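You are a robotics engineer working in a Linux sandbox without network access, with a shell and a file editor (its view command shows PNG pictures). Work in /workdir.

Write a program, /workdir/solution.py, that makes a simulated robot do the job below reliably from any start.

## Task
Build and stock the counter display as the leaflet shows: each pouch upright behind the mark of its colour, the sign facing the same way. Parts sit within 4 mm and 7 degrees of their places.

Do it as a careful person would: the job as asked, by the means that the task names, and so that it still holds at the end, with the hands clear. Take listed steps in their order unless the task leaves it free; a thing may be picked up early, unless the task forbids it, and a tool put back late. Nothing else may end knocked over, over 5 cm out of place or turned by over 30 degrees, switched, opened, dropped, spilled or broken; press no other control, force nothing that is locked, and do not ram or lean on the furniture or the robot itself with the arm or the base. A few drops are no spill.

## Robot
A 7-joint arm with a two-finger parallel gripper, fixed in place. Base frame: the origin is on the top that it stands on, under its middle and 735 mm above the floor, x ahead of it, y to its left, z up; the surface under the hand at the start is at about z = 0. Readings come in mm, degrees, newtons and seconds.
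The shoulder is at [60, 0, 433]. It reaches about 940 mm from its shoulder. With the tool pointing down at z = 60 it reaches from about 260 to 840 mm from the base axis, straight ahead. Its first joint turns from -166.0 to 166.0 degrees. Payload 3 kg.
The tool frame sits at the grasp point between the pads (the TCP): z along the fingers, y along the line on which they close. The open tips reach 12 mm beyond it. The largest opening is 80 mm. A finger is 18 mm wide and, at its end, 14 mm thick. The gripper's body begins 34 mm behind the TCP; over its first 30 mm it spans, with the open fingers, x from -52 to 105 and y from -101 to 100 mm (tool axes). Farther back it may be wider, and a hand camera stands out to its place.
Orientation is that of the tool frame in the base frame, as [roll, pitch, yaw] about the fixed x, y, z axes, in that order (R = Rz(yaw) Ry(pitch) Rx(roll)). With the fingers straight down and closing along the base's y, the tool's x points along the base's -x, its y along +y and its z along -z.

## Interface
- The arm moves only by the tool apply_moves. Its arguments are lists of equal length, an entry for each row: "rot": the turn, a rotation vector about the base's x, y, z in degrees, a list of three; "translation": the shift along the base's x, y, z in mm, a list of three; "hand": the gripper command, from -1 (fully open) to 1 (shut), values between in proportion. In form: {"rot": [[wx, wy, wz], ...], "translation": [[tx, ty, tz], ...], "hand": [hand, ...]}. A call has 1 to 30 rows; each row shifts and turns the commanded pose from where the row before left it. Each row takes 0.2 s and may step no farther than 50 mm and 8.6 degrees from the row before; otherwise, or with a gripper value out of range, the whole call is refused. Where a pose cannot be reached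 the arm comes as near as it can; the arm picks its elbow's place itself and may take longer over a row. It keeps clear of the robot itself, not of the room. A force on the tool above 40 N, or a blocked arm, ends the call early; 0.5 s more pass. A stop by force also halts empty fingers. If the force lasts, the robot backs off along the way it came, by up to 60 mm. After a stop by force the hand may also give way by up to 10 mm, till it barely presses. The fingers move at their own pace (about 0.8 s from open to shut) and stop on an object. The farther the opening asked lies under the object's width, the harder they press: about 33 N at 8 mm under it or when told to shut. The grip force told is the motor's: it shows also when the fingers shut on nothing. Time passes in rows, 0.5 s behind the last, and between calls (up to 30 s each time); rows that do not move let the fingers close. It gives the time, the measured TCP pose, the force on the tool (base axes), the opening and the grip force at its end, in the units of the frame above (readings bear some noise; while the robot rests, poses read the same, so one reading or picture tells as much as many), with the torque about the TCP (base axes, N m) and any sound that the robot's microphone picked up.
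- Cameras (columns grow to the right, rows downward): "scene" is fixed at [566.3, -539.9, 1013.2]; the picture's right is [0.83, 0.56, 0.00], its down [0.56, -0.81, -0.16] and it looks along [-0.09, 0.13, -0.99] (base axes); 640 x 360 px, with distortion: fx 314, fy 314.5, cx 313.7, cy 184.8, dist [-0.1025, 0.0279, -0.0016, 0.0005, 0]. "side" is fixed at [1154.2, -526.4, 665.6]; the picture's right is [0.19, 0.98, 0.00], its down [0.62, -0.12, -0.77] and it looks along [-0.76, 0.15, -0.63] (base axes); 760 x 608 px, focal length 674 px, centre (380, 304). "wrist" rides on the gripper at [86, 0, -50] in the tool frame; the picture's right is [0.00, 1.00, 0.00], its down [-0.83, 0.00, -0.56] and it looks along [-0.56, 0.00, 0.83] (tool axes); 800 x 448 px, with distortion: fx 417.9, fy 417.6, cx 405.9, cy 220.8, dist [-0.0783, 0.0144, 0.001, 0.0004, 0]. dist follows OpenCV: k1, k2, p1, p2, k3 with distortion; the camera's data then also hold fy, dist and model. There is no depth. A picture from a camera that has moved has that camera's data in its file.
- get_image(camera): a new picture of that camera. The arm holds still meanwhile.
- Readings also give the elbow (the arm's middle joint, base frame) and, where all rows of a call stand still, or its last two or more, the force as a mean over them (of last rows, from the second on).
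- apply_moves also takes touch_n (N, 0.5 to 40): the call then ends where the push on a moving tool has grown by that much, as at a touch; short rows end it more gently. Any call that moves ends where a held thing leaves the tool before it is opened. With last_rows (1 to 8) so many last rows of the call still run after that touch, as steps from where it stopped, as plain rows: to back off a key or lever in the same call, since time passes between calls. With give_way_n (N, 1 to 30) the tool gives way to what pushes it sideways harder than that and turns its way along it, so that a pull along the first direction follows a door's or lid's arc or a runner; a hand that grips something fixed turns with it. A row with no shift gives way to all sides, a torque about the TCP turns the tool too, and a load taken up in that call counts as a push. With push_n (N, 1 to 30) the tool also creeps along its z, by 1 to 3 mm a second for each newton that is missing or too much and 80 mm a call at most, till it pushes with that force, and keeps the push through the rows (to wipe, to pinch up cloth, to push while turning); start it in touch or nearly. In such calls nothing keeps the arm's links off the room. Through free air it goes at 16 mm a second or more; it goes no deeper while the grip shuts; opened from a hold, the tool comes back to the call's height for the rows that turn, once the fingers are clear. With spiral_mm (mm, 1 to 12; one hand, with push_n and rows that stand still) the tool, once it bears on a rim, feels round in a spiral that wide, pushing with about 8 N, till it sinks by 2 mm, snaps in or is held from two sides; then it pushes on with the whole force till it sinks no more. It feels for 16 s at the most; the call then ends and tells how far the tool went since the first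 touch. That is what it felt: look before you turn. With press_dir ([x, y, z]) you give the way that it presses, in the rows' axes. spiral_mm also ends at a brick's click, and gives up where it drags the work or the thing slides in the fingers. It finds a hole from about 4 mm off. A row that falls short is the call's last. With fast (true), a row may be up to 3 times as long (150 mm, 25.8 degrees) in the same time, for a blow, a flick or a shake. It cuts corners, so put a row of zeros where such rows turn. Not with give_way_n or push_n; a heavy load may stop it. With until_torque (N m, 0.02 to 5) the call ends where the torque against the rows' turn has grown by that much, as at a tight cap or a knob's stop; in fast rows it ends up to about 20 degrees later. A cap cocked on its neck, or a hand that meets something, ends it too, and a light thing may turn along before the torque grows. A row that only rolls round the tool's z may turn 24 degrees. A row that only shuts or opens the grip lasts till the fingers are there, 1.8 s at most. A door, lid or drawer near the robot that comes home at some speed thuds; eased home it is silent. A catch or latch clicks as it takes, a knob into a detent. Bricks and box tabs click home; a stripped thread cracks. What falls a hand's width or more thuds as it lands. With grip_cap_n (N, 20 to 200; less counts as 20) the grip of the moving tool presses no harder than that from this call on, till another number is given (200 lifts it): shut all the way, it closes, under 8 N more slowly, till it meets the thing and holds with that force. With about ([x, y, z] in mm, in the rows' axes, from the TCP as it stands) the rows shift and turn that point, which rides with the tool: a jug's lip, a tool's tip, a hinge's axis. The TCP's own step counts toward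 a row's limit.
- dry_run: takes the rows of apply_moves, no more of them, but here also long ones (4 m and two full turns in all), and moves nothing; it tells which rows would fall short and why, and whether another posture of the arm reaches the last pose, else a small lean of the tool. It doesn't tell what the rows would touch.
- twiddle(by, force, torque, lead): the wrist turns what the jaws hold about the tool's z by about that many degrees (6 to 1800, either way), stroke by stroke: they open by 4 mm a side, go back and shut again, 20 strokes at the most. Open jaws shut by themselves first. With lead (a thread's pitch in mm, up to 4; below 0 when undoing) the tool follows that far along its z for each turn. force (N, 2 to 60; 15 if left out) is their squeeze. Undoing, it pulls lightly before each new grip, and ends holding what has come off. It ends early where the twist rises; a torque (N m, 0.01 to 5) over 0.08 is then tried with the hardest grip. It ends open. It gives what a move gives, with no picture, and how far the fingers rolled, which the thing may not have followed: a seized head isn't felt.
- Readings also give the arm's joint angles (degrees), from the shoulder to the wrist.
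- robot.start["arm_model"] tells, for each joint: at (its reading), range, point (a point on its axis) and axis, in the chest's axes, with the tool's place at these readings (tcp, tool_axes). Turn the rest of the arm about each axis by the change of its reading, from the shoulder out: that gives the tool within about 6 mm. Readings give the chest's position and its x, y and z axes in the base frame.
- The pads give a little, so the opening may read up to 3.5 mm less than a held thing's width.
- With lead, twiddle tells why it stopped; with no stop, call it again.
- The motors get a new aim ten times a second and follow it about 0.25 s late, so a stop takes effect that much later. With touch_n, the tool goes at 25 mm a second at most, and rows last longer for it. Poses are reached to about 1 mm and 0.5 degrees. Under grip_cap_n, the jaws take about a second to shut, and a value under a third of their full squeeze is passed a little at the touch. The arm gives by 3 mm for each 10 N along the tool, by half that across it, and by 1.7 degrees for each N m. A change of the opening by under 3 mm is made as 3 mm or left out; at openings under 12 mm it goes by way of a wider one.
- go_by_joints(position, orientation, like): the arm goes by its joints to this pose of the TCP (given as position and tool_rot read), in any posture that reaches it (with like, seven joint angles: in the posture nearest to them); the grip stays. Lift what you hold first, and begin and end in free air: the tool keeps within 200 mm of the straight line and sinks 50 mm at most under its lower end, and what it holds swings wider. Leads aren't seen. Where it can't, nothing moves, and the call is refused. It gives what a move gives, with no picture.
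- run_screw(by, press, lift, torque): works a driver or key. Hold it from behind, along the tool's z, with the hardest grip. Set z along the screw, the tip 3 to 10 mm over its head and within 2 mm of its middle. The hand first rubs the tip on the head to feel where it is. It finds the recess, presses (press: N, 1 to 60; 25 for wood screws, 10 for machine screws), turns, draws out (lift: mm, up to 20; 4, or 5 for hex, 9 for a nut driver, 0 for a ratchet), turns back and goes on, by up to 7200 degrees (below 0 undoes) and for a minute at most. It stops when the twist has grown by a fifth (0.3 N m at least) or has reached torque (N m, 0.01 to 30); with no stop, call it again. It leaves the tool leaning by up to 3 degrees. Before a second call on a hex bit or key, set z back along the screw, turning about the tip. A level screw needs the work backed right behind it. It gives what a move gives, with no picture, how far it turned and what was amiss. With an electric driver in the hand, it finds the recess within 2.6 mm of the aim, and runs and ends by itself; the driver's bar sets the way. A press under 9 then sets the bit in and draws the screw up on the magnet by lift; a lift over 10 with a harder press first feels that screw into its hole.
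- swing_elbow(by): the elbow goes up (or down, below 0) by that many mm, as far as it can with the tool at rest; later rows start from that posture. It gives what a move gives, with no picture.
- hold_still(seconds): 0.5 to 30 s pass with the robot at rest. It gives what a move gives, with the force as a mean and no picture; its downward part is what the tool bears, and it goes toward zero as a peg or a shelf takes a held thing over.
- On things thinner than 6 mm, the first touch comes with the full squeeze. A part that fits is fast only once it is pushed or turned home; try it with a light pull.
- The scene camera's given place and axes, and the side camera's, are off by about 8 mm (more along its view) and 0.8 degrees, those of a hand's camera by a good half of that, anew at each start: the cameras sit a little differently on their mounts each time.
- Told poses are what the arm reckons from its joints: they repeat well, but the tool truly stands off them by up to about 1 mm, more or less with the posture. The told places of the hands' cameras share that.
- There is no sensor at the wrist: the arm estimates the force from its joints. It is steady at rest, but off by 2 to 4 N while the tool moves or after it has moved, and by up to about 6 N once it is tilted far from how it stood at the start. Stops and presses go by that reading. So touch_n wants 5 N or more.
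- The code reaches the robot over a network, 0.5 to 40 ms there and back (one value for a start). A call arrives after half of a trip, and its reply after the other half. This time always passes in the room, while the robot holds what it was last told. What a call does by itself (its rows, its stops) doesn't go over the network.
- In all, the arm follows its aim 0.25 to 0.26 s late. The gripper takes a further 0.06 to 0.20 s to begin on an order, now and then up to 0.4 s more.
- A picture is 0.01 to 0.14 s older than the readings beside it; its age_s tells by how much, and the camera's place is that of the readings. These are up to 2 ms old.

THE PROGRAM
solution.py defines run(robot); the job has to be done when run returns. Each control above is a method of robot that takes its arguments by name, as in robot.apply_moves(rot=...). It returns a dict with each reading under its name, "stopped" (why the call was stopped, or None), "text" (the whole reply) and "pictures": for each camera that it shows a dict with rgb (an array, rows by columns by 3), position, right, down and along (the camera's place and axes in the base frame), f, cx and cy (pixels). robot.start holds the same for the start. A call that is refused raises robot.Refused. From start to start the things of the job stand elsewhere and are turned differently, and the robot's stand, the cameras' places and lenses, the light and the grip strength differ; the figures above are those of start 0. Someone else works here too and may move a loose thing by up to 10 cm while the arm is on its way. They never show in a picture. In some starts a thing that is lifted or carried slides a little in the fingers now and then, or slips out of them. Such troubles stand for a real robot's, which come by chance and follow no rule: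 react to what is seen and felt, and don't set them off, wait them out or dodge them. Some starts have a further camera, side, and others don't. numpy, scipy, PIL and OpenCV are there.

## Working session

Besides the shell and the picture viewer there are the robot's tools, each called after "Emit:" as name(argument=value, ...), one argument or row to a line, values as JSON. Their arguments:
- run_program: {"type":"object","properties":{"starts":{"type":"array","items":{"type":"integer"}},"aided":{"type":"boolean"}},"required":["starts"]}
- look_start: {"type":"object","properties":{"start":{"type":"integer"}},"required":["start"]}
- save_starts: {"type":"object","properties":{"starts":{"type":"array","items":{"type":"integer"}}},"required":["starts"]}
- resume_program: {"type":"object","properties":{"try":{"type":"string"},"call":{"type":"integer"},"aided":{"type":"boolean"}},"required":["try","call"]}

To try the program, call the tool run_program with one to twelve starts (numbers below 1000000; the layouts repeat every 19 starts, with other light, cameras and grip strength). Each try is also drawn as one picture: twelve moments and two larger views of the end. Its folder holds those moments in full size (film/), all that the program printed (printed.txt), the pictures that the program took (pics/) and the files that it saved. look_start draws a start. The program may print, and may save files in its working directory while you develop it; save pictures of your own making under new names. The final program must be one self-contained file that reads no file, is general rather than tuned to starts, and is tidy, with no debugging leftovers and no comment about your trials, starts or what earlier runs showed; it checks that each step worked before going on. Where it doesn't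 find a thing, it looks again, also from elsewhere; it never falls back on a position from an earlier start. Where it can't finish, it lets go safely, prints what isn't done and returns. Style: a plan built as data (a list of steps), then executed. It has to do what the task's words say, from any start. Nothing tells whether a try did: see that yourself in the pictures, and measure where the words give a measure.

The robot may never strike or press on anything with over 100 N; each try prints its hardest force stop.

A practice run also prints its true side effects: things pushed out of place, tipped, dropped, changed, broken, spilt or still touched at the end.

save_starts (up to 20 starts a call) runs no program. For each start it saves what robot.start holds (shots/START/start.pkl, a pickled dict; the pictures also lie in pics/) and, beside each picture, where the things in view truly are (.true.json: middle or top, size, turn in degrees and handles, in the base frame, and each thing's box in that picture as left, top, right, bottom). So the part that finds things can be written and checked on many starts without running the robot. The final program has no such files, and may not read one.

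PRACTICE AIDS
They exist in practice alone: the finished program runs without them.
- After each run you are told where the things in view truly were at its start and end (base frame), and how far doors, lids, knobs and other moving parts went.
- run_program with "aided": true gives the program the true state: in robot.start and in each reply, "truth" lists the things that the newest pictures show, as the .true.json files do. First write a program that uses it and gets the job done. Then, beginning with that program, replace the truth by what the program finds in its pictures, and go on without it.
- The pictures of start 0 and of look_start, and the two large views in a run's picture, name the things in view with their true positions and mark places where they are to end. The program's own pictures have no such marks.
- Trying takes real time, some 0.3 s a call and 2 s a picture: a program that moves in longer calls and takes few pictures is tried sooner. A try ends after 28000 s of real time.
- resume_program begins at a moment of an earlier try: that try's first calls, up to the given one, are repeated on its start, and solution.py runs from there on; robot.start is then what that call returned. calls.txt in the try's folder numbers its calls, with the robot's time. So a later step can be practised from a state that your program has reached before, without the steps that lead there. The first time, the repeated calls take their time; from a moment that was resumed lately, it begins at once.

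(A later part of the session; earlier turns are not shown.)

```bash
cd /workdir; cat src/60_job.py
```

```text
# ---------------------------------------------------------------- getting about and looking

ALL_ROUND = np.arange(0, 360, 30)
ASKANCE = np.array([60, -60, 90, -90, 120, -120, 30, -30])


def heading_of(tool):
    return yaw_of(tool @ spin(z=90)) - 90


class Workplace:
    """What is known to stand about and to be in the hand, and the moves and looks that rest on that."""

    def __init__(self, robot):
        self.arm = Arm(robot)
        self.planner = Planner(self.arm.kinematics)
        self.things = []        # the base, the leaflet and all known parts but the held one
        self.base = None
        self.held = None
        self.grasp = None       # how the held part was taken, or where it last slid to
        self.grip = None        # the tool in the frame of the held part, as last seen
        self.grip_seen = False  # whether the last picture showed that

    def others(self, thing):
        return [other for other in self.things if other is not thing]

    def built(self):
        return [thing for thing in self.things if thing.step]

    def loose(self):
        return [thing for thing in self.things if thing.kind in PARTS and not thing.step]

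    def hand(self):
        return Hand(self.grasp.width if self.held else self.arm.asked_opening, self.held, self.grip)

    def move(self, *goals, **options):
        stopped = self.arm.glide(*goals, **options)
        if stopped:
            raise Trouble(f'a move was stopped: {stopped}')

    def rise(self):
        path = self.planner.climb(self.arm.aim, self.arm.joints, self.hand(), cloud_of(self.things), CRUISE)
        self.move(*[tool for tool, _ in path[1:]])

    def travel(self, goal):
        """To a pose in free air: straight if that is easy, else up, over by the joints, and down."""
        arm, hand, cloud = self.arm, self.hand(), cloud_of(self.things)
        if self.planner.straight(arm.aim, goal, arm.joints, hand, cloud):
            return self.move(goal)
        joints, strain = arm.kinematics.solve([goal])
        if np.isinf(strain[0]):
            raise Trouble('a pose is out of reach')
        low = self.held and any(thing.kind is LEAFLET for thing in self.things)
        up, down = self.planner.arch((arm.aim, arm.joints), (goal, joints[0]), hand, cloud, CARRY if low else CRUISE)
        self.move(*[tool for tool, _ in up[1:]])
        stopped = arm.swing(*down[0])
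        if stopped:
            raise Trouble(f'a swing was stopped: {stopped}')
        self.move(*[tool for tool, _ in down[1:]])

    def look(self):
        view = self.arm.look()
        if self.held:
            self.measure_grip(view)
            view.carried = [replace(self.held, pose=view.tool @ inv(self.grip))]
        return view

    def look_at(self, target, distance, headings=ALL_ROUND, count=1, over=0):
        camera = self.arm.told_mount @ spin(x=7, y=22 if self.held else 0)
        tools = self.planner.vantages(target, distance, headings, camera, self.hand(), cloud_of(self.things),
                                      count, over)
        bearing = self.arm.kinematics.bearing(target)
        views = []
        for tool in sorted(tools, key=lambda tool: wrap(bearing - heading_of(tool) + 45)):
            self.travel(tool)
            views.append(self.look())
        return views

    def fit(self, thing, views, doubt=STILL):
        """Fits a thing that is not in the hand; the doubt's x runs along it."""
        place = thing.pose if thing.step or thing.astray else levelled(thing.pose, thing.kind.floor)
        return fit_edges(views, thing.shape, place, doubt, self.others(thing), thing.kind.axes)

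    def holds(self):
        return 0.4 * self.grasp.width < self.arm.opening < self.grasp.width + (3 if self.grasp.width < 7 else 7)

    def measure_grip(self, view):
        """Where the held part sits between the pads.  A pouch shows too little for any but a large change."""
        kind, taken = self.held.kind, self.grasp.grip
        if not self.holds():
            raise Trouble(f'the {kind.name} has left the hand')
        place = view.tool @ inv(taken)
        fit = firm = fit_edges([view], kind.shape, place, FIRM, self.things, taken)
        for doubt in (SLID, SWUNG, TWISTED)[:2 + (self.grasp.seat is None)] if firm.support < 1.1 * kind.sure else ():
            loose = fit_edges([view], kind.shape, place, doubt, self.things, taken)
            if loose.support > fit.support + 0.15 and loose.count > 0.6 * firm.count:
                fit = loose
        self.grip_seen = fit.good(0.42, 15)
        if self.grip_seen and (kind is not POUCH or np.linalg.norm(gap(fit.pose @ taken, view.tool)) > 8):
            self.grip = inv(fit.pose) @ view.tool
            if fit is not firm:
                self.grasp = replace(self.grasp, grip=self.grip)

    def measure_display(self, views):
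        """Corrects the display's pose; where little of the base shows, the parts in it must show where they were."""
        fit = self.fit(self.base, views)
        if fit.good(0.65):
            return self.move_display(fit.pose)
        fits = [fit] + [self.fit(part, views) for part in self.built() if part.kind is not POUCH]
        if sum(fit.count * (0.55 - fit.support) for fit in fits) > 8:
            raise Trouble('the display is not where it was')

    def move_display(self, place):
        change = place @ inv(self.base.pose)
        for thing in [self.base] + self.built():
            thing.pose = change @ thing.pose


class Scout(Workplace):
    """Finds the base, the leaflet and the loose parts."""

    def __init__(self, robot):
        super().__init__(robot)
        self.calibrated = False
        self.views = []         # the pictures of the last survey
        self.former = []        # parts as they were last known, before they were to be found anew

    def scan(self, target, distance, headings=ALL_ROUND, count=1, over=CRUISE - 15):
        views = self.look_at(target, distance, headings, count, min(over, 200) if self.held else over)
        self.views += views
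        return views

    def overview_hints(self, kinds):
        view = self.arm.overview()
        gaze = apply(view.eye, (0, 0, -view.eye[2, 3] / view.eye[2, 2]))
        found = [guess for kind in kinds for guess in guesses([view], kind, gaze, 510, 5)[:6]]
        return [(score, thing.middle) for score, thing in found] + [(0.1, place) for place in ring(gaze, 200)]

    def find_display(self):
        visited = []
        for _ in range(5):
            headings = ALL_ROUND
            if self.base and not visited:
                lead = self.base.middle
                headings = yaw_of(self.base.pose) + 90 + np.array([0, 25, -25, 50, -50, 75, -75])
            else:
                lead = next_lead(self.overview_hints([BASE]), visited)
            visited.append(lead)
            views = self.scan(lead, 440, np.roll(headings, 4 * len(visited) - 4))
            if views and self.spot_display(views, lead) and self.pin_display():
                return
        raise Trouble('the base is not to be found')

    def spot_display(self, views, centre):
        kind = replace(BASE, colourings=(self.base.colours,)) if self.calibrated else BASE
        candidates = [guess for _, guess in guesses(views, kind, centre, 240, 4)[:4]] + [self.base] * self.calibrated
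        fits = []
        for guess in candidates:
            parts = [replace(part, pose=guess.pose @ inv(self.base.pose) @ part.pose) for part in self.built()]
            fits.append((fit_edges(views, BASE.shape, guess.pose, ROUGH, parts), guess))
        fit, guess = max(fits, key=lambda fit: fit[0].support, default=(Fit(None), None))
        if not fit.good(0.52 if self.calibrated else 0.6, 60):
            return False
        if self.base is None:
            self.base = guess
            self.things.append(guess)
        self.base.colours = guess.colours
        self.move_display(fit.pose)
        return True

    def pin_display(self):
        """Measures the base closely.  The first time, it also shows how the hand camera sits on its mount."""
        arm = self.arm
        if self.calibrated:
            fit = self.fit(self.base, self.scan(self.base.middle, 350, count=2, over=190), (3, 3, 0.6, 0.3, 0.3, 1))
            if fit.good(0.52):
                self.move_display(fit.pose)
            return fit.good(0.52)
        views = self.scan(self.base.middle, 310, count=6, over=190)
        mount, place, quality = calibrate(views, BASE.shape, self.base.pose, arm.mount)
        if len(views) > 2 and quality > 0.8:
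            arm.mount, self.base.pose, self.calibrated = mount, place, True
            for view in self.views:
                view.eye = view.told @ mount
            arm.counter_tint = counter_tint(views, self.base)
            for view in self.views:
                view.counter_tint = arm.counter_tint
        return self.calibrated

    def colours_for(self, step):
        return step.kind.colourings[0] if step.mark is None else (self.base.colours[step.mark],) * 3

    def missing(self):
        """How many parts of each kind and colouring are not known."""
        return (Counter((step.kind, self.colours_for(step)) for step in PLAN)
                - Counter((thing.kind, thing.colours) for thing in self.things))

    def find_parts(self):
        visited = []
        while self.missing() and len(visited) < 9:
            kinds = [kind for kind in PARTS if any(kind is wanted for wanted, _ in self.missing())]
            hints = [(0.7 if thing.astray else 1.0, thing.middle) for thing in self.former if thing.kind in kinds]
            if len(visited) > 3 or not hints:
                hunches = self.overview_hints(kind for kind in kinds if kind is not SIDE)
                hunches += [(0.35, thing.middle) for thing in self.loose()]
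                hunches += [(0.2, place) for place in ring(self.base.middle, 280)]
                hints += [hunch for hunch in hunches if 140 < math.dist(hunch[1], self.base.middle) < 480]
                hints += [(0.3, self.base.middle)] * (len(visited) > 3)
            lead = next_lead(hints, visited)
            views = self.scan(lead, 420, ALL_ROUND + 15 * len(visited), count=3)
            visited.append(lead)
            if views and not self.spot_standing(views, kinds, lead) and (self.former or len(visited) > 3):
                self.spot_fallen(views, kinds, lead)

    def admit(self, part, views):
        """Takes note of a part that has been found.  A sign must also show which way it faces."""
        if part.kind is SIGN:
            part.pose = facing(views, part, self.things)
        if part.pose is not None and self.missing()[part.kind, part.colours]:
            self.things.append(part)

    def spot_standing(self, views, kinds, centre):
        found = []
        for kind in kinds:
            count = sum(count for (wanted, _), count in self.missing().items() if wanted is kind)
            found += identify(views, kind, centre, self.things + found, count)
        for part in found:
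            others = self.things + [other for other in found if other is not part]
            fit = fit_edges(views, part.shape, levelled(part.pose, part.kind.floor), STILL, others, part.kind.axes)
            part.pose = fit.pose
            if part.kind.proved(fit, -0.06) and fit.count > 50:
                self.admit(part, views)
        return any(part in self.things for part in found)

    def spot_fallen(self, views, kinds, centre):
        for kind, colours in sorted(self.missing().elements(), key=lambda wanted: kinds.index(wanted[0])):
            fit = find_astray(views, kind, colours[0], centre, self.things)
            if fit:
                standing = tilt_of(fit.pose) < 4 and abs(fit.pose[2, 3] - kind.floor) < 2.5
                self.admit(Thing(kind, fit.pose, colours, astray=not standing), views)

    def find_leaflet(self):
        former = [thing for thing in self.things if thing.kind is LEAFLET]
        rest = [thing for thing in self.things if thing not in former]
        leaflet = leaflet_in(self.views, self.base.middle, rest)
        self.things = rest + ([leaflet] if leaflet else former)

    def forget(self, parts):
        self.former += parts
        self.things = [thing for thing in self.things if thing not in parts]

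    def survey(self):
        """Finds all anew; with a part in the hand, only the display."""
        self.rise()
        if self.held:
            return self.find_display()
        self.views = []
        self.find_display()
        self.forget(self.loose())
        self.find_parts()
        self.find_leaflet()
        self.former = self.former if self.missing() else []

    def ground(self):
        """Points on the counter, and how far each is from anything that was not seen to be bare counter."""
        grid = plane_grid(self.base.middle, 520, 10)
        values, seen = coloured(self.views, 'counter', grid, self.things)
        bare = ((values > 0.2).sum(0) > 0.6 * seen.sum(0)) & (seen.sum(0) > 1)
        for part in self.loose():
            skin = apply(part.pose, part.shape.skin)
            if skin[:, 2].min() < 3 and part.astray:
                bare |= cKDTree(skin[:, :2]).query(grid[..., :2])[0] < 10
        labels = cv2.connectedComponents(cv2.medianBlur(bare.astype(np.uint8), 3), connectivity=4)[1]
        counter = np.isin(labels, labels[np.linalg.norm(grid - self.base.middle, axis=2) < 150]) & (labels > 0)
        return grid.reshape(-1, 3), 10 * cv2.distanceTransform(counter.astype(np.uint8), cv2.DIST_L2, 3).ravel()


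# ---------------------------------------------------------------- the job

class Job(Scout):
    def __init__(self, robot):
        super().__init__(robot)
        self.tried = defaultdict(list)  # for each step, the grips with which it has been begun
        self.troubled = None            # the part that was in the hand at the last setback
        self.reviewed = False           # whether the whole display has been checked since it last changed

    def select(self, parts, step):
        """One of the parts and the grasp for it, or None.  The back row gets the pouches that are harder to take."""
        options = [(part, self.planner.choose(part, step, self.base.pose, self.others(part), self.tried[step]))
                   for part in parts]
        sense = -1 if step.kind is POUCH and not self.tried[step] else 1
        return min((option for option in options if option[1]), key=lambda option: sense * option[1].cost, default=None)

    def fetch(self, step):
        """Takes a part for a step, a stray first, or draws a stray to where it can be taken."""
        parts = [part for part in self.built() if part.step is step] or [
            part for part in self.loose() if part.kind is step.kind and part.colours == self.colours_for(step)]
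        for astray in (True, False):
            group = [part for part in parts if part.astray == astray]
            choice = self.select(group, step)
            if choice:
                return self.take(*choice, step)
            for part in group * astray:
                stroke = self.planner.drag(part, step, self.base.pose, self.others(part), self.ground())
                if stroke:
                    return self.draw_clear(part, *stroke)
        raise Trouble(f'no {step.kind.name} can be taken' if parts else f'no {step.kind.name} is to be found')

    def draw_clear(self, part, start, end):
        arm, way = self.arm, (end - start)[:3, 3]
        arm.grip(0)
        self.travel(shift(z=40) @ start)
        if arm.glide(shift(z=-8) @ start, pace=3, touch_n=TOUCH) and (arm.tool - start)[2, 3] < 8:
            arm.glide(shift(z=-1.5) @ arm.aim)
            arm.glide(shift(*way) @ arm.aim, pace=5, touch_n=2 * TOUCH)
            part.pose = shift(*way) @ part.pose
        self.move(shift(z=40) @ arm.aim, pace=10)
        self.survey()

    def locate(self, part, views, doubt):
        fit = self.fit(part, views, doubt)
        if not (fit.good(part.kind.sure - 0.12, 10) if doubt is ACROSS else part.kind.proved(fit, 0.08)):
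            raise Trouble(f'the {part.kind.name} is not where it was')
        part.pose = fit.pose

    def take(self, part, grasp, step):
        arm = self.arm
        if abs(arm.asked_opening - grasp.ajar) > 1:
            arm.grip(grasp.ajar)
        if not part.step:
            headings = ALL_ROUND if part.astray else heading_of(grasp.pick(part.pose)) + ASKANCE
            views = self.look_at(part.middle, 150 + part.shape.radius, headings, count=2 + part.astray)
            self.locate(part, views, ADRIFT if part.astray else STILL)
        self.tried[step].append(grasp.grip)
        self.travel(grasp.pick(part.pose, grasp.depth + 18))
        if grasp.seat is not None:
            self.locate(part, [self.look()], ACROSS)
        goal = grasp.pick(part.pose)
        self.move(grasp.pick(part.pose, grasp.depth + 4))
        if grasp.seat is None:
            arm.trim(grasp.pick(part.pose, grasp.depth + 4))
        stopped = arm.glide(goal, pace=4, touch_n=TOUCH)
        short = difference(arm.tool, goal)[2] if stopped else 0.0
        if short > grasp.spare + 1:
            self.move(grasp.pick(part.pose, grasp.depth + 18), pace=10)
            raise Trouble(f'the fingers met something at the {part.kind.name}')
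        if not stopped and grasp.seat is not None:
            arm.trim(goal)
        arm.grip(0)
        self.things.remove(part)
        self.held, self.grasp = part, replace(grasp, grip=grasp.grip @ shift(z=-short))
        self.grip, part.step, part.seated = self.grasp.grip, None, None
        if not self.holds():
            raise Trouble(f'the fingers did not get the {part.kind.name}')
        self.move(shift(z=22) @ arm.aim, pace=5)
        self.look()

    def release(self, opening, retreat):
        part, self.held = self.held, None
        self.things.append(part)
        self.arm.grip(opening)
        self.move(retreat, pace=10)

    def set_down(self, step):
        """Stands the held part on bare counter, where it can be taken anew."""
        arm, part = self.arm, self.held
        place = self.planner.park(part, self.grip, self.grasp.ajar, step, self.base.pose, self.things, self.ground())
        if place is None:
            raise Trouble(f'there is no room to set the {part.kind.name} down')
        self.travel(shift(z=35) @ place @ self.grip)
        self.look()
        self.move(shift(z=10) @ place @ self.grip, pace=8)
        arm.trim(shift(z=10) @ place @ self.grip)
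        for _ in range(3):
            height = (arm.tool - place @ self.grip)[2, 3]
            if arm.glide(shift(z=-height - 16) @ arm.aim, pace=1.5, touch_n=TOUCH) and (arm.tool - place @ self.grip)[2, 3] < 3.5:
                break
        else:
            raise Trouble(f'the {part.kind.name} finds no footing')
        part.pose, part.astray = arm.tool @ inv(self.grip), True
        self.move(shift(z=1.5) @ arm.aim)
        if tilt_of(part.pose) < 12:
            part.pose = levelled(part.pose, 0)
        self.release(self.grasp.ajar, arm.aim @ shift(z=-50))

    def tool_for(self, place):
        """The tool's pose with the held part at a pose in the base's frame."""
        return self.base.pose @ place @ self.grip

    def height_over(self, place):
        return (self.arm.tool - self.tool_for(place))[2, 3]

    def sight(self):
        """Measures the held part and the display in one picture.  Returns the part's pose in the base's frame."""
        view = self.look()
        if not self.grip_seen and self.held.kind is not POUCH:
            raise Trouble(f'the {self.held.kind.name} is not in the hand as it was')
        self.measure_display([view])
        return inv(self.base.pose) @ view.tool @ inv(self.grip)

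    def feel(self, *places, touch=TOUCH):
        """Moves the held part slowly through poses in the base's frame.  False if it meets something."""
        lag = self.arm.aim @ inv(self.arm.tool)
        return not self.arm.glide(*[lag @ self.tool_for(place) for place in places], pace=2, touch_n=touch)

    def hover(self, place, lead, keen=(0, 0, 0)):
        self.move(self.tool_for(place), pace=6)
        self.arm.trim(self.tool_for(place), apply(inv(self.grip), lead), self.base.pose[:3, :3] @ keen)

    def slot_in(self, seat, entry, hop):
        """A side has next to no play, so its back corner goes in first and is drawn to the slot's end.

        The slot's inner wall has a gap, so the front is splayed toward the outer wall, which guides it.
        """
        corner, (aside, beyond, splay) = shift(y=53), hop

        def tilted(y, z, tilt=0, splay=0):
            return shift(aside, y, entry + z) @ seat @ corner @ spin(-tilt, 0, np.sign(seat[0, 3]) * splay) @ inv(corner)

        self.hover(tilted(-2.5, 1.5, 5, splay), corner[:3, 3], keen=(1, 0, 0))
        if self.feel(tilted(-2.5, -4.5, 5, splay)) or self.height_over(tilted(-2.5, -2.5, 5)) < 0:
            self.feel(tilted(beyond, -4.5, 4, splay), tilted(beyond + 0.3, -4.5, 1, splay / 2), tilted(0.8, -7),
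                      tilted(0.3, -entry - 2), touch=TOUCH + 2)

    def tip_in(self, seat, entry, hop):
        """The step block's ends don't show while it is held, so one goes in well short and makes room for the other."""
        end = math.copysign(1, hop[0])
        corner = (90.3 * end, 0, 0)

        def tilted(x, z, tilt):
            return shift(x * end, 0, entry + z) @ seat @ shift(*corner) @ spin(y=tilt * end) @ inv(shift(*corner))

        self.hover(tilted(-6, 3, 4), corner)
        self.feel(tilted(-6, -7, 4), tilted(2.5, -7, 4), tilted(2.5, -7, 0), tilted(0, -10, 0))

    def set_in(self, step, seat, height, hop):
        """Straight down.  No notch guides a pouch, so it is lined up once more while it still hangs free."""
        x, y = hop[0] + step.berth * (height > 0.9 * step.entry), hop[1]
        self.hover(shift(x, y, height) @ seat, (0, 0, 0))
        end = shift(*np.clip(hop, -1, 1), 0 if step.kind is POUCH else -1.5) @ seat
        free = self.feel(*[shift(x, y, height - 13) @ seat] * int(height > 17), end)
        over = 0 if free else self.height_over(seat) + 2
        if step.kind is POUCH and over < step.kind.slack:
            self.arm.trim(self.tool_for(shift(z=over) @ seat), apply(inv(self.grip), POUCH.shape.middle))

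    def seat(self, step):
        """Puts the held part into its seat and lets it go."""
        part = self.held
        options = self.planner.seatable([replace(self.grasp, grip=self.grip)], step, self.base.pose,
                                        cloud_of(self.things), least=0.3)
        if not options:
            raise Trouble(f'the {part.kind.name} cannot be seated as it is held')
        grasp = min(options, key=lambda option: option.cost)
        aside = shift(y=-85) if step.kind is STEP else shift(x=step.berth)
        self.travel(self.tool_for(aside @ shift(z=CARRY - step.seat[2]) @ grasp.seat))
        self.sight()
        self.move(self.tool_for(aside @ shift(z=step.entry + 9) @ grasp.seat), pace=20)
        self.sight()
        height = step.entry + 4
        for hop in step.kind.hops:
            if gap(self.grip, grasp.grip)[1] > 9:
                raise Trouble(f'the {part.kind.name} has turned in the hand')
            if step.kind is SIDE:
                self.slot_in(grasp.seat, step.entry, hop)
            elif step.kind is STEP and height > step.entry:
                self.tip_in(grasp.seat, step.entry, hop)
            else:
                self.set_in(step, grasp.seat, height, hop)
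            place = self.sight()
            short = np.abs(apply(place, part.shape.corners) - apply(grasp.seat, part.shape.corners))[:, 2].max()
            if short < step.kind.slack:
                part.pose = levelled(self.base.pose @ place, self.base.pose[2, 3] + step.seat[2])
                part.step, part.astray, self.reviewed = step, False, False
                return self.release(step.kind.ajar, shift(z=step.kind.depth + 12) @ self.arm.aim)
            height = step.entry + 3 if step.kind is SIDE else short + 6
            self.move(shift(z=max(0, grasp.seat[2, 3] + height - place[2, 3])) @ self.arm.aim, pace=6)
        raise Trouble(f'the {step.name} will not go in')

    def judge(self, part, views, doubt, tolerance):
        """Measures a part in the display."""
        turn = 180 * round(yaw_of(inv(self.base.pose) @ part.pose) / 180)
        goal = self.base.pose @ shift(*part.step.seat) @ spin(z=turn)
        fit = fit_edges(views, part.shape, part.pose, doubt, self.others(part))
        part.seated = None
        if fit.count > 15 and part.kind.proved(fit, 0.1):
            middle = shift(*part.shape.middle)
            x, y, z, *turn = difference(goal @ middle, fit.pose @ middle)
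            part.pose = fit.pose
            part.seated = bool(math.hypot(x, y) < tolerance and abs(z) < 3 and np.linalg.norm(turn) < 5.5)

    def inspect(self, part, tolerance):
        """Checks that a part sits as it should, with a second, fuller look if it seems not to."""
        headings, views = heading_of(self.arm.aim) + ASKANCE, []
        for doubt in (SEATED, 2.5 * np.array(SEATED)):
            views += self.look_at(part.middle, 270, ALL_ROUND if views else headings, count=2 + bool(views))
            self.measure_display(views)
            self.judge(part, views, doubt, tolerance)
            if part.seated:
                return
        if part.seated is None:
            self.forget([part])
            raise Trouble(f'the {part.step.name} is not to be seen in its place')
        print(f'Setback: the {part.step.name} does not sit as it should')

    def review(self):
        """Checks all that shows in the display; what is in doubt counts as not done."""
        views = self.look_at(apply(self.base.pose, (0, 0, 80)), 330, count=3)
        self.measure_display(views)
        for part in self.built():
            if part.seated and part.kind not in (SIDE, STEP):
                self.judge(part, views, SEATED, 3.3)
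                part.seated = part.seated or None
        self.reviewed = True

    def placed(self, step):
        return next((part for part in self.built() if part.step is step), None)

    def perform(self, step):
        """Takes a step one stage on: a stray is stood up, any other part is seated and checked."""
        if not self.held and (not self.placed(step) or self.placed(step).seated is False):
            self.fetch(step)
        if self.held:
            (self.set_down if self.grasp.seat is None else self.seat)(step)
        if self.placed(step):
            self.inspect(self.placed(step), 2.6 if len(self.tried[step]) < 2 else 3.3)

    def check_hand(self):
        """Opens a hand that has lost its part, and notes where that was."""
        if self.held and not self.holds():
            part, self.held, self.reviewed = self.held, None, False
            part.pose, part.astray = shift(*self.arm.tool[:2, 3]) @ inv(shift(*part.shape.middle)), True
            self.former.append(part)
            self.arm.grip(13)

    def recover(self, step):
        """Looks all over anew.  A part that gives trouble twice in one hold is set down."""
        self.check_hand()
        twice, self.troubled = self.held and self.held is self.troubled, self.held
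        self.survey()
        if twice:
            self.set_down(step)
        elif not self.held and not self.reviewed and any(part.kind not in (SIDE, STEP) for part in self.built()):
            self.review()

    def undone(self):
        return [step for step in PLAN if not any(part.step is step and part.seated for part in self.things)]

    def work(self):
        stages, unsure = Counter(), True
        while self.undone() or not self.reviewed:
            step = (self.undone() or PLAN[-1:])[0]
            stages[step] += 1
            if stages[step] > 14:
                return
            try:
                if unsure:
                    self.recover(step)
                elif self.undone():
                    self.perform(step)
                else:
                    self.review()
                unsure = False
            except (Trouble, self.arm.robot.Refused) as trouble:
                print(f'Setback: {trouble}')
                self.arm.aim, unsure = self.arm.tool, True

    def withdraw(self):
        """Leaves the hand empty and clear of all."""
        self.check_hand()
        if self.held:
            self.set_down(self.undone()[0])
        self.rise()

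    def run(self):
        self.work()
        try:
            self.withdraw()
        except (Trouble, self.arm.robot.Refused) as trouble:
            print(f'Setback: {trouble}')
        print('Not done: ' + ', '.join(step.name for step in self.undone()) if self.undone() else 'The display is done.')


def run(robot):
    Job(robot).run()
```

```bash
cd /workdir; cat src/25_kinds.py src/30_arm.py
```

```text
# ---------------------------------------------------------------- the kit and the plan

@dataclass(frozen=True, eq=False)
class Kind:
    name: str
    shape: Shape
    patches: tuple = ()         # level cuts (x, y, half length, half width, z) in which its colour shows
    colourings: tuple = ()      # the colours that those patches may have
    floor: float = 6.0          # the height at which it stands at first
    sure: float = 0.68          # the share of its edges that proves it to be there
    holds: tuple = ()           # places (x, y) on its upper edge where it may be held, the best first
    depth: float = 0.0          # how far under that edge the fingertips may go
    heading: float = 0.0        # of the hand, in the part's frame, for pads flat on its faces
    thickness: float = 5.5      # the opening when it is held there
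    ajar: float = 13.0          # the opening with which the fingers go round it
    reversible: bool = False    # it may go in either way round
    hops: tuple = ()            # sideways offsets (x, y) to try when it won't go in
    slack: float = 10.0         # it counts as home if it stops no farther over its seat
    spans: tuple = ()           # where it may be pinched if it has fallen: (x, y, z, axis, width)
    stances: tuple = ()         # how it may be set down: (cost, turn about x, turn about y)

    @property
    def axes(self):
        """A pose in its middle, with x along it."""
        return shift(*self.shape.middle) @ spin(z=self.heading)

    def proved(self, fit, allowance=0.0):
        return fit.support > self.sure - allowance and fit.ends > 0.75 * self.sure - allowance / 2


def both_ways(*places, y=0):
    return ((0, y), *[(sign * x, y) for x in places for sign in (1, -1)])


def plain(*colours):
    return tuple((colour,) * 3 for colour in colours)


def board_spans(height):
    return tuple((x, 0, height / 2, axis, width) for axis, width in ((2, height), (1, 6))
                 for x in (0, 35, -35, 70, -70))


NUDGES = ((0, 0), (0, 0), (2.5, 0.8), (-2.5, -0.8), (2.5, -0.8), (-2.5, 0.8), (5.5, 0), (-5.5, 0))
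BOARD_STANCES = ((0, 0, 0), (3, 0, 90), (3, 0, -90), (FLAT, 90, 0), (FLAT, -90, 0))
BASE = Kind('base', base_shape(), tuple((x, -55, 25, 7, 24.6) for x in MARK_X), tuple(permutations(FLAVOURS)),
            floor=0.0)
SIDE = Kind('side', side_shape(), ((0, 0, 3, 51, 30), (0, 21, 3, 30, 75), (0, 40, 3, 12, 125)), plain('card'),
            holds=tuple((0, y) for y in (42, 34, 24, 12, 4)), depth=34, heading=90, slack=6,
            hops=((0, 2.3, 0.9), (0, 2.3, 0.9), (0.35, 3, 1.2), (-0.35, 2.3, 0.9), (0, 3, 1.2)),
            spans=((0, 42, 150, 1, 22), *[(0, y, z, 0, 6) for y, z in ((42, 140), (44, 85), (44, 10), (0, 10), (-44, 20), (2, 85))]),
            stances=((0, 0, 0), (3, -90, 0), (FLAT, 0, 90), (FLAT, 0, -90)))
STEP = Kind('step block', step_shape(), ((0, 0, 89, 17, 46), (0, 16, 89, 3, 60)), plain('blue'),
            holds=both_ways(12, 24, 32, 38, y=16), depth=12, slack=5,
            hops=((0, 0), (0, 0), (-0.1, 0), (0, 0.8), (-0.1, -0.8), (0, 1.5), (0, -1.5)),
            spans=tuple((x, *span) for x in (0, 35, -35, 70, -70) for span in (
                (-10, 24, 2, 48), (16, 30.9, 2, 61.8), (0, 10, 1, 37.6), (0, 38, 1, 37.6))),
            stances=BOARD_STANCES)
RAIL = Kind('rail', board_shape(36), ((0, 0, 108, 3, 34), (0, 0, 108, 3, 24)), plain('pink'),
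            holds=both_ways(8, 16, 24, 34), depth=24, reversible=True, hops=NUDGES,
            spans=board_spans(36), stances=BOARD_STANCES)
SIGN = Kind('sign', board_shape(68), ((0, 0, 108, 3, 66), (0, 0, 108, 3, 54)), plain('yellow'),
            holds=both_ways(8, 16, 24), depth=30, hops=NUDGES, spans=board_spans(68), stances=BOARD_STANCES)
POUCH = Kind('pouch', pouch_shape(), ((0, 0, 21, 3, 76), (0, 0, 21, 7, 64)), plain(*FLAVOURS), sure=0.38,
             holds=both_ways(6, 12), depth=11, thickness=1.1, ajar=9, reversible=True,
             hops=((0, 0), (0, 0), (0, 1.5), (0, -1.5), (2, 0), (-2, 0), (0, 2.5), (0, -2.5)),
             spans=((0, 0, 54, 0, 55), (0, 0, 44, 0, 55), (0, 0, 25, 0, 55), (0, 0, 46, 1, 21), (0, 0, 20, 1, 21)),
             stances=((0, 0, 0), (0.5, 8, 0), (0.5, -8, 0), (5, 0, 90), (5, 0, -90), (FLAT, 90, 0), (FLAT, -90, 0)))
LEAFLET = Kind('leaflet', leaflet_shape(9), floor=0.0)
MARK = Kind('mark', Shape([box((-28, 28), (-66.5, -45), (0, 25))]))
PARTS = (SIGN, RAIL, SIDE, POUCH, STEP)
STANCES = (spin(), spin(y=90), spin(y=-90), spin(x=90), spin(x=-90), spin(x=180))


@dataclass(frozen=True)
class Step:
    name: str
    kind: Kind
    seat: tuple         # the middle of the part's foot, in the base's frame
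    entry: float        # the height over the seat at which the part first comes between others
    mark: int = None    # the colour mark that a pouch stands behind
    berth: float = 0.0  # how far it keeps along x from its neighbour on the way in
    drops: range = range(1)     # how far over its seat it may be let go


def row_of_pouches(row, y, z, drops):
    return [Step(f'{row} {place} pouch', POUCH, (MARK_X[mark], y, z), 92, mark, 2 * (mark - 1), drops)
            for mark, place in ((1, 'middle'), (0, 'left'), (2, 'right'))]


PLAN = [
    Step('left side', SIDE, (-SIDE_X, 0, 10), 14),
    Step('right side', SIDE, (SIDE_X, 0, 10), 14),
    Step('step block', STEP, (0, 8, 16), 126),
    Step('front rail', RAIL, (0, -40, 30), 36),
    Step('middle rail', RAIL, (0, -8, 70), 36),
    Step('back rail', RAIL, (0, 24, 105.2), 36),
    *row_of_pouches('back', 8.3, 64, drops=range(2, 3)),
    *row_of_pouches('front', -24.3, 24, drops=range(2, 15)),
    Step('sign', SIGN, (0, 40, 142), 36),
]


@dataclass(eq=False)
class Thing:
    kind: Kind
    pose: np.ndarray
    colours: tuple = None
    step: Step = None       # the step that has put it into the display
    seated: bool = None     # whether it sits there as it should; None till that is seen
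    astray: bool = False    # it does not stand upright on its tray

    @property
    def shape(self):
        return self.kind.shape

    @property
    def middle(self):
        return apply(self.pose, self.shape.middle)

    def showing(self, colour):
        """What there is of a colour on it, as a list of things."""
        if self.kind is BASE and colour in FLAVOURS:
            return [Thing(MARK, self.pose @ shift(x=MARK_X[self.colours.index(colour)]))]
        return [self] * (self.kind is LEAFLET or colour == ('card' if self.kind is BASE else self.colours[0]))

    def depths_in(self, other):
        """How deep each point of its skin lies inside another thing."""
        return -other.shape.distance(apply(inv(other.pose) @ self.pose, self.shape.skin))

    def overlaps(self, other):
        return (self.depths_in(other) > -2).mean() > 0.08

    def pierces(self, other):
        return other.kind is not LEAFLET and (self.depths_in(other) > 2.5).mean() > 0.04


# ---------------------------------------------------------------- the arm

class Trouble(Exception):
    """Something went otherwise than planned; the step is begun anew."""


class Kinematics:
    """The arm's chain, for choosing postures with the elbow up and the joints off their stops."""

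    def __init__(self, start):
        model = start['arm_model']
        axes, origin = np.array(start['chest axes'], float).T, np.array(start['chest position'], float)
        self.at = np.array(model['at'], float)
        self.low, self.high = np.array(model['range'], float).T
        self.points = np.array(model['point']) @ axes.T + origin
        self.axes = np.array([unit(axes @ axis) for axis in model['axis']])
        self.tool = pose(axes @ np.array(model['tool_axes']).T, axes @ model['tcp'] + origin)
        self.shoulder = self.points[0]

    def bearing(self, places):
        away = np.asarray(places)[..., :2] - self.shoulder[:2]
        return np.degrees(np.arctan2(away[..., 1], away[..., 0]))

    def forward(self, joints):
        """Tool poses, and each joint's point and axis, for rows of joint angles."""
        chain = np.tile(np.eye(4), (len(joints), 1, 1))
        points, axes = [], []
        for point, axis, angle in zip(self.points, self.axes, np.radians(joints - self.at).T):
            points.append(chain[:, :3, :3] @ point + chain[:, :3, 3])
            axes.append(chain[:, :3, :3] @ axis)
            twist = np.zeros((4, 4))
            twist[:3, :3], twist[:3, 3] = np.cross(np.eye(3), axis), np.cross(point, axis)
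            chain = chain @ (np.eye(4) + np.multiply.outer(np.sin(angle), twist)
                             + np.multiply.outer(1 - np.cos(angle), twist @ twist))
        return chain @ self.tool, np.stack(points, 1), np.stack(axes, 1)

    def solve(self, poses, seeds=None):
        """Joint angles for each tool pose, and how strained each posture is (inf if out of reach)."""
        poses = np.asarray(poses)
        if seeds is not None:
            return self.descend(poses, np.array(seeds, float))
        bearing = self.bearing(poses[:, :3, 3])
        heading = np.degrees(np.arctan2(poses[:, 1, 1], poses[:, 0, 1])) - 90
        middle = (self.low[6] + self.high[6]) / 2
        seeds = np.tile([0., 25, 0, 115, 0, 40, 0], (len(poses), 1))
        seeds[:, 0], seeds[:, 6] = bearing, middle + wrap(bearing - heading - middle)
        joints, strain = self.descend(poses, seeds.copy())
        hard = np.flatnonzero((strain > 5) & (joints[:, 3] > 100))
        for swing in (-30, 30) if len(hard) else ():
            other, other_strain = self.descend(poses[hard], seeds[hard] + [-swing, 0, swing, 0, 0, 0, 0])
            better = other_strain < strain[hard]
            joints[hard[better]], strain[hard[better]] = other[better], other_strain[better]
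        return joints, strain

    def descend(self, poses, joints):
        upright = np.array([0, 0, 1, 0, 0, 0, 0])
        margin = np.array([12, 12, 12, 6, 12, 8, 14])
        for count in range(28):
            tools, points, axes = self.forward(joints)
            turn = Rotation.from_matrix(poses[:, :3, :3] @ tools[:, :3, :3].transpose(0, 2, 1)).as_rotvec()
            error = np.hstack([poses[:, :3, 3] - tools[:, :3, 3], 300 * turn])
            jacobian = np.radians(np.concatenate([np.cross(axes, tools[:, None, :3, 3] - points), 300 * axes], 2))
            over = joints - np.clip(joints, self.low + margin, self.high - margin)
            ease = 0.01 if count < 23 else 0.0
            damping = 0.02 + ease * (60 * (over != 0) + upright)
            normal = jacobian @ jacobian.transpose(0, 2, 1) + damping[:, :, None] * np.eye(7)
            pull = (jacobian @ error[:, :, None])[:, :, 0] - ease * (60 * over + upright * joints)
            step = np.linalg.solve(normal, pull[:, :, None])[:, :, 0]
            joints += step * np.minimum(1, 20 / (np.abs(step).max(1, keepdims=True) + 1e-9))
        slack = np.minimum(joints - self.low, self.high - joints)
        out = np.radians(self.bearing(poses[:, :3, 3]))
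        elbow = points[:, 3] - self.shoulder
        aside = np.abs(elbow[:, 1] * np.cos(out) - elbow[:, 0] * np.sin(out))
        behind = np.maximum(0, -elbow[:, 0] * np.cos(out) - elbow[:, 1] * np.sin(out))
        strain = (aside / 80) ** 2 + (behind / 70) ** 2 + (np.maximum(0, 55 - joints[:, 3]) / 10) ** 2
        strain += (np.maximum(0, np.abs(joints[:, 4]) - 55) / 30) ** 2
        strain += 6 * (np.maximum(0, 1 - slack / (2 * margin)) ** 2).sum(1)
        reached = (np.linalg.norm(error, axis=1) < 0.5) & (slack.min(1) > 1.5) & (joints[:, 3] > 32)
        natural = (aside < 160) & (behind < 130) & (np.abs(joints[:, 4]) < 115)
        return joints, np.where(reached & natural, strain, np.inf)


def between(start, end, share):
    turn = Rotation.from_matrix(end[:3, :3] @ start[:3, :3].T).as_rotvec() * share
    return pose(Rotation.from_rotvec(turn).as_matrix() @ start[:3, :3], start[:3, 3] + share * (end - start)[:3, 3])


def gap(start, end):
    """The distance and the angle between two poses."""
    step = difference(start, end)
    return np.linalg.norm(step[:3]), np.linalg.norm(step[3:])


class Arm:
    """The robot's controls, with the commanded pose (aim) and the measured one (tool) kept up to date."""

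    def __init__(self, robot):
        self.robot = robot
        self.kinematics = Kinematics(robot.start)
        self.note(robot.start)
        self.aim = self.tool
        self.asked_opening = min(self.opening, 80.0)
        self.told_mount = inv(self.tool) @ View(robot.start['pictures']['wrist']).told
        self.mount = np.eye(4)
        self.counter_tint = None

    def note(self, reading):
        self.reading = reading
        self.tool = pose(Rotation.from_euler('xyz', reading['tool_rot'], degrees=True).as_matrix(), reading['position'])
        self.joints = np.array(reading['joint angles'], float)
        self.opening = reading['opening']
        if reading['stopped']:
            self.aim = self.tool
        return reading['stopped']

    def arrival(self):
        """None if the tool has come to its aim."""
        length, angle = gap(self.aim, self.tool)
        if length < 6 and angle < 4:
            return None
        self.aim = self.tool
        return 'the arm fell short'

    def glide(self, *goals, pace=30.0, **options):
        """Straight moves through the goals at pace mm a row.  Returns why they were stopped, or None."""
        rows = []
        for goal in goals:
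            length, angle = gap(self.aim, goal)
            count = max(1, math.ceil(length / pace), math.ceil(angle / min(8.0, pace / 2)))
            turn = Rotation.from_matrix(goal[:3, :3] @ self.aim[:3, :3].T).as_rotvec(degrees=True)
            rows += [((turn / count).tolist(), ((goal - self.aim)[:3, 3] / count).tolist())] * count
            self.aim = goal
        for first in range(0, len(rows), 30):
            turns, shifts = map(list, zip(*rows[first:first + 30]))
            hand = [1 - self.asked_opening / 40] * len(turns)
            if self.note(self.robot.apply_moves(rot=turns, translation=shifts, hand=hand, **options)):
                return self.reading['stopped']
        return self.arrival()

    def swing(self, goal, joints, splits=2):
        """A move by joints to a chosen posture, in parts if need be.  Returns why it was stopped, or None."""
        angles = Rotation.from_matrix(goal[:3, :3]).as_euler('xyz', degrees=True)
        try:
            reading = self.robot.go_by_joints(position=goal[:3, 3].tolist(), orientation=angles.tolist(),
                                              like=joints.tolist())
        except self.robot.Refused as refusal:
            halfway = (self.joints + joints) / 2
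            via = self.kinematics.forward(halfway[None])[0][0]
            via[2, 3] = max(via[2, 3], min(self.aim[2, 3], goal[2, 3]))
            if not splits:
                return str(refusal)
            return self.swing(via, halfway, splits - 1) or self.swing(goal, joints, splits - 1)
        self.aim = goal
        return self.note(reading) or self.arrival()

    def trim(self, goal, lead=(0, 0, 0), keen=(0, 0, 0)):
        """Brings a point in the tool's frame to its place at the goal, most exactly in the direction keen.

        The joints move in small jerks, so that may take some tries; they stick too much for a finer turn.
        """
        for _ in range(12):
            miss = apply(goal, lead) - apply(self.tool, lead)
            if gap(self.tool, goal)[1] > 0.6:
                stopped = self.glide(goal @ inv(self.tool) @ self.aim)
            elif np.linalg.norm(miss * (1, 1, 0.6)) > 0.7 or abs(miss @ keen) > 0.2:
                stopped = self.glide(shift(*0.6 * miss) @ self.aim)
            else:
                return
            if stopped:
                return

    def grip(self, opening):
        self.asked_opening = float(opening)
        return self.glide(self.aim)

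    def rest(self, seconds=0.5):
        self.note(self.robot.hold_still(seconds=seconds))

    def look(self):
        """A picture from the hand camera, taken at rest."""
        self.rest()
        view = View(self.robot.get_image(camera='wrist')['pictures']['wrist'])
        view.eye = view.told @ self.mount
        view.tool, view.opening, view.counter_tint = self.tool, self.opening, self.counter_tint
        return view

    def overview(self):
        return View(self.robot.get_image(camera='scene')['pictures']['scene'])
```

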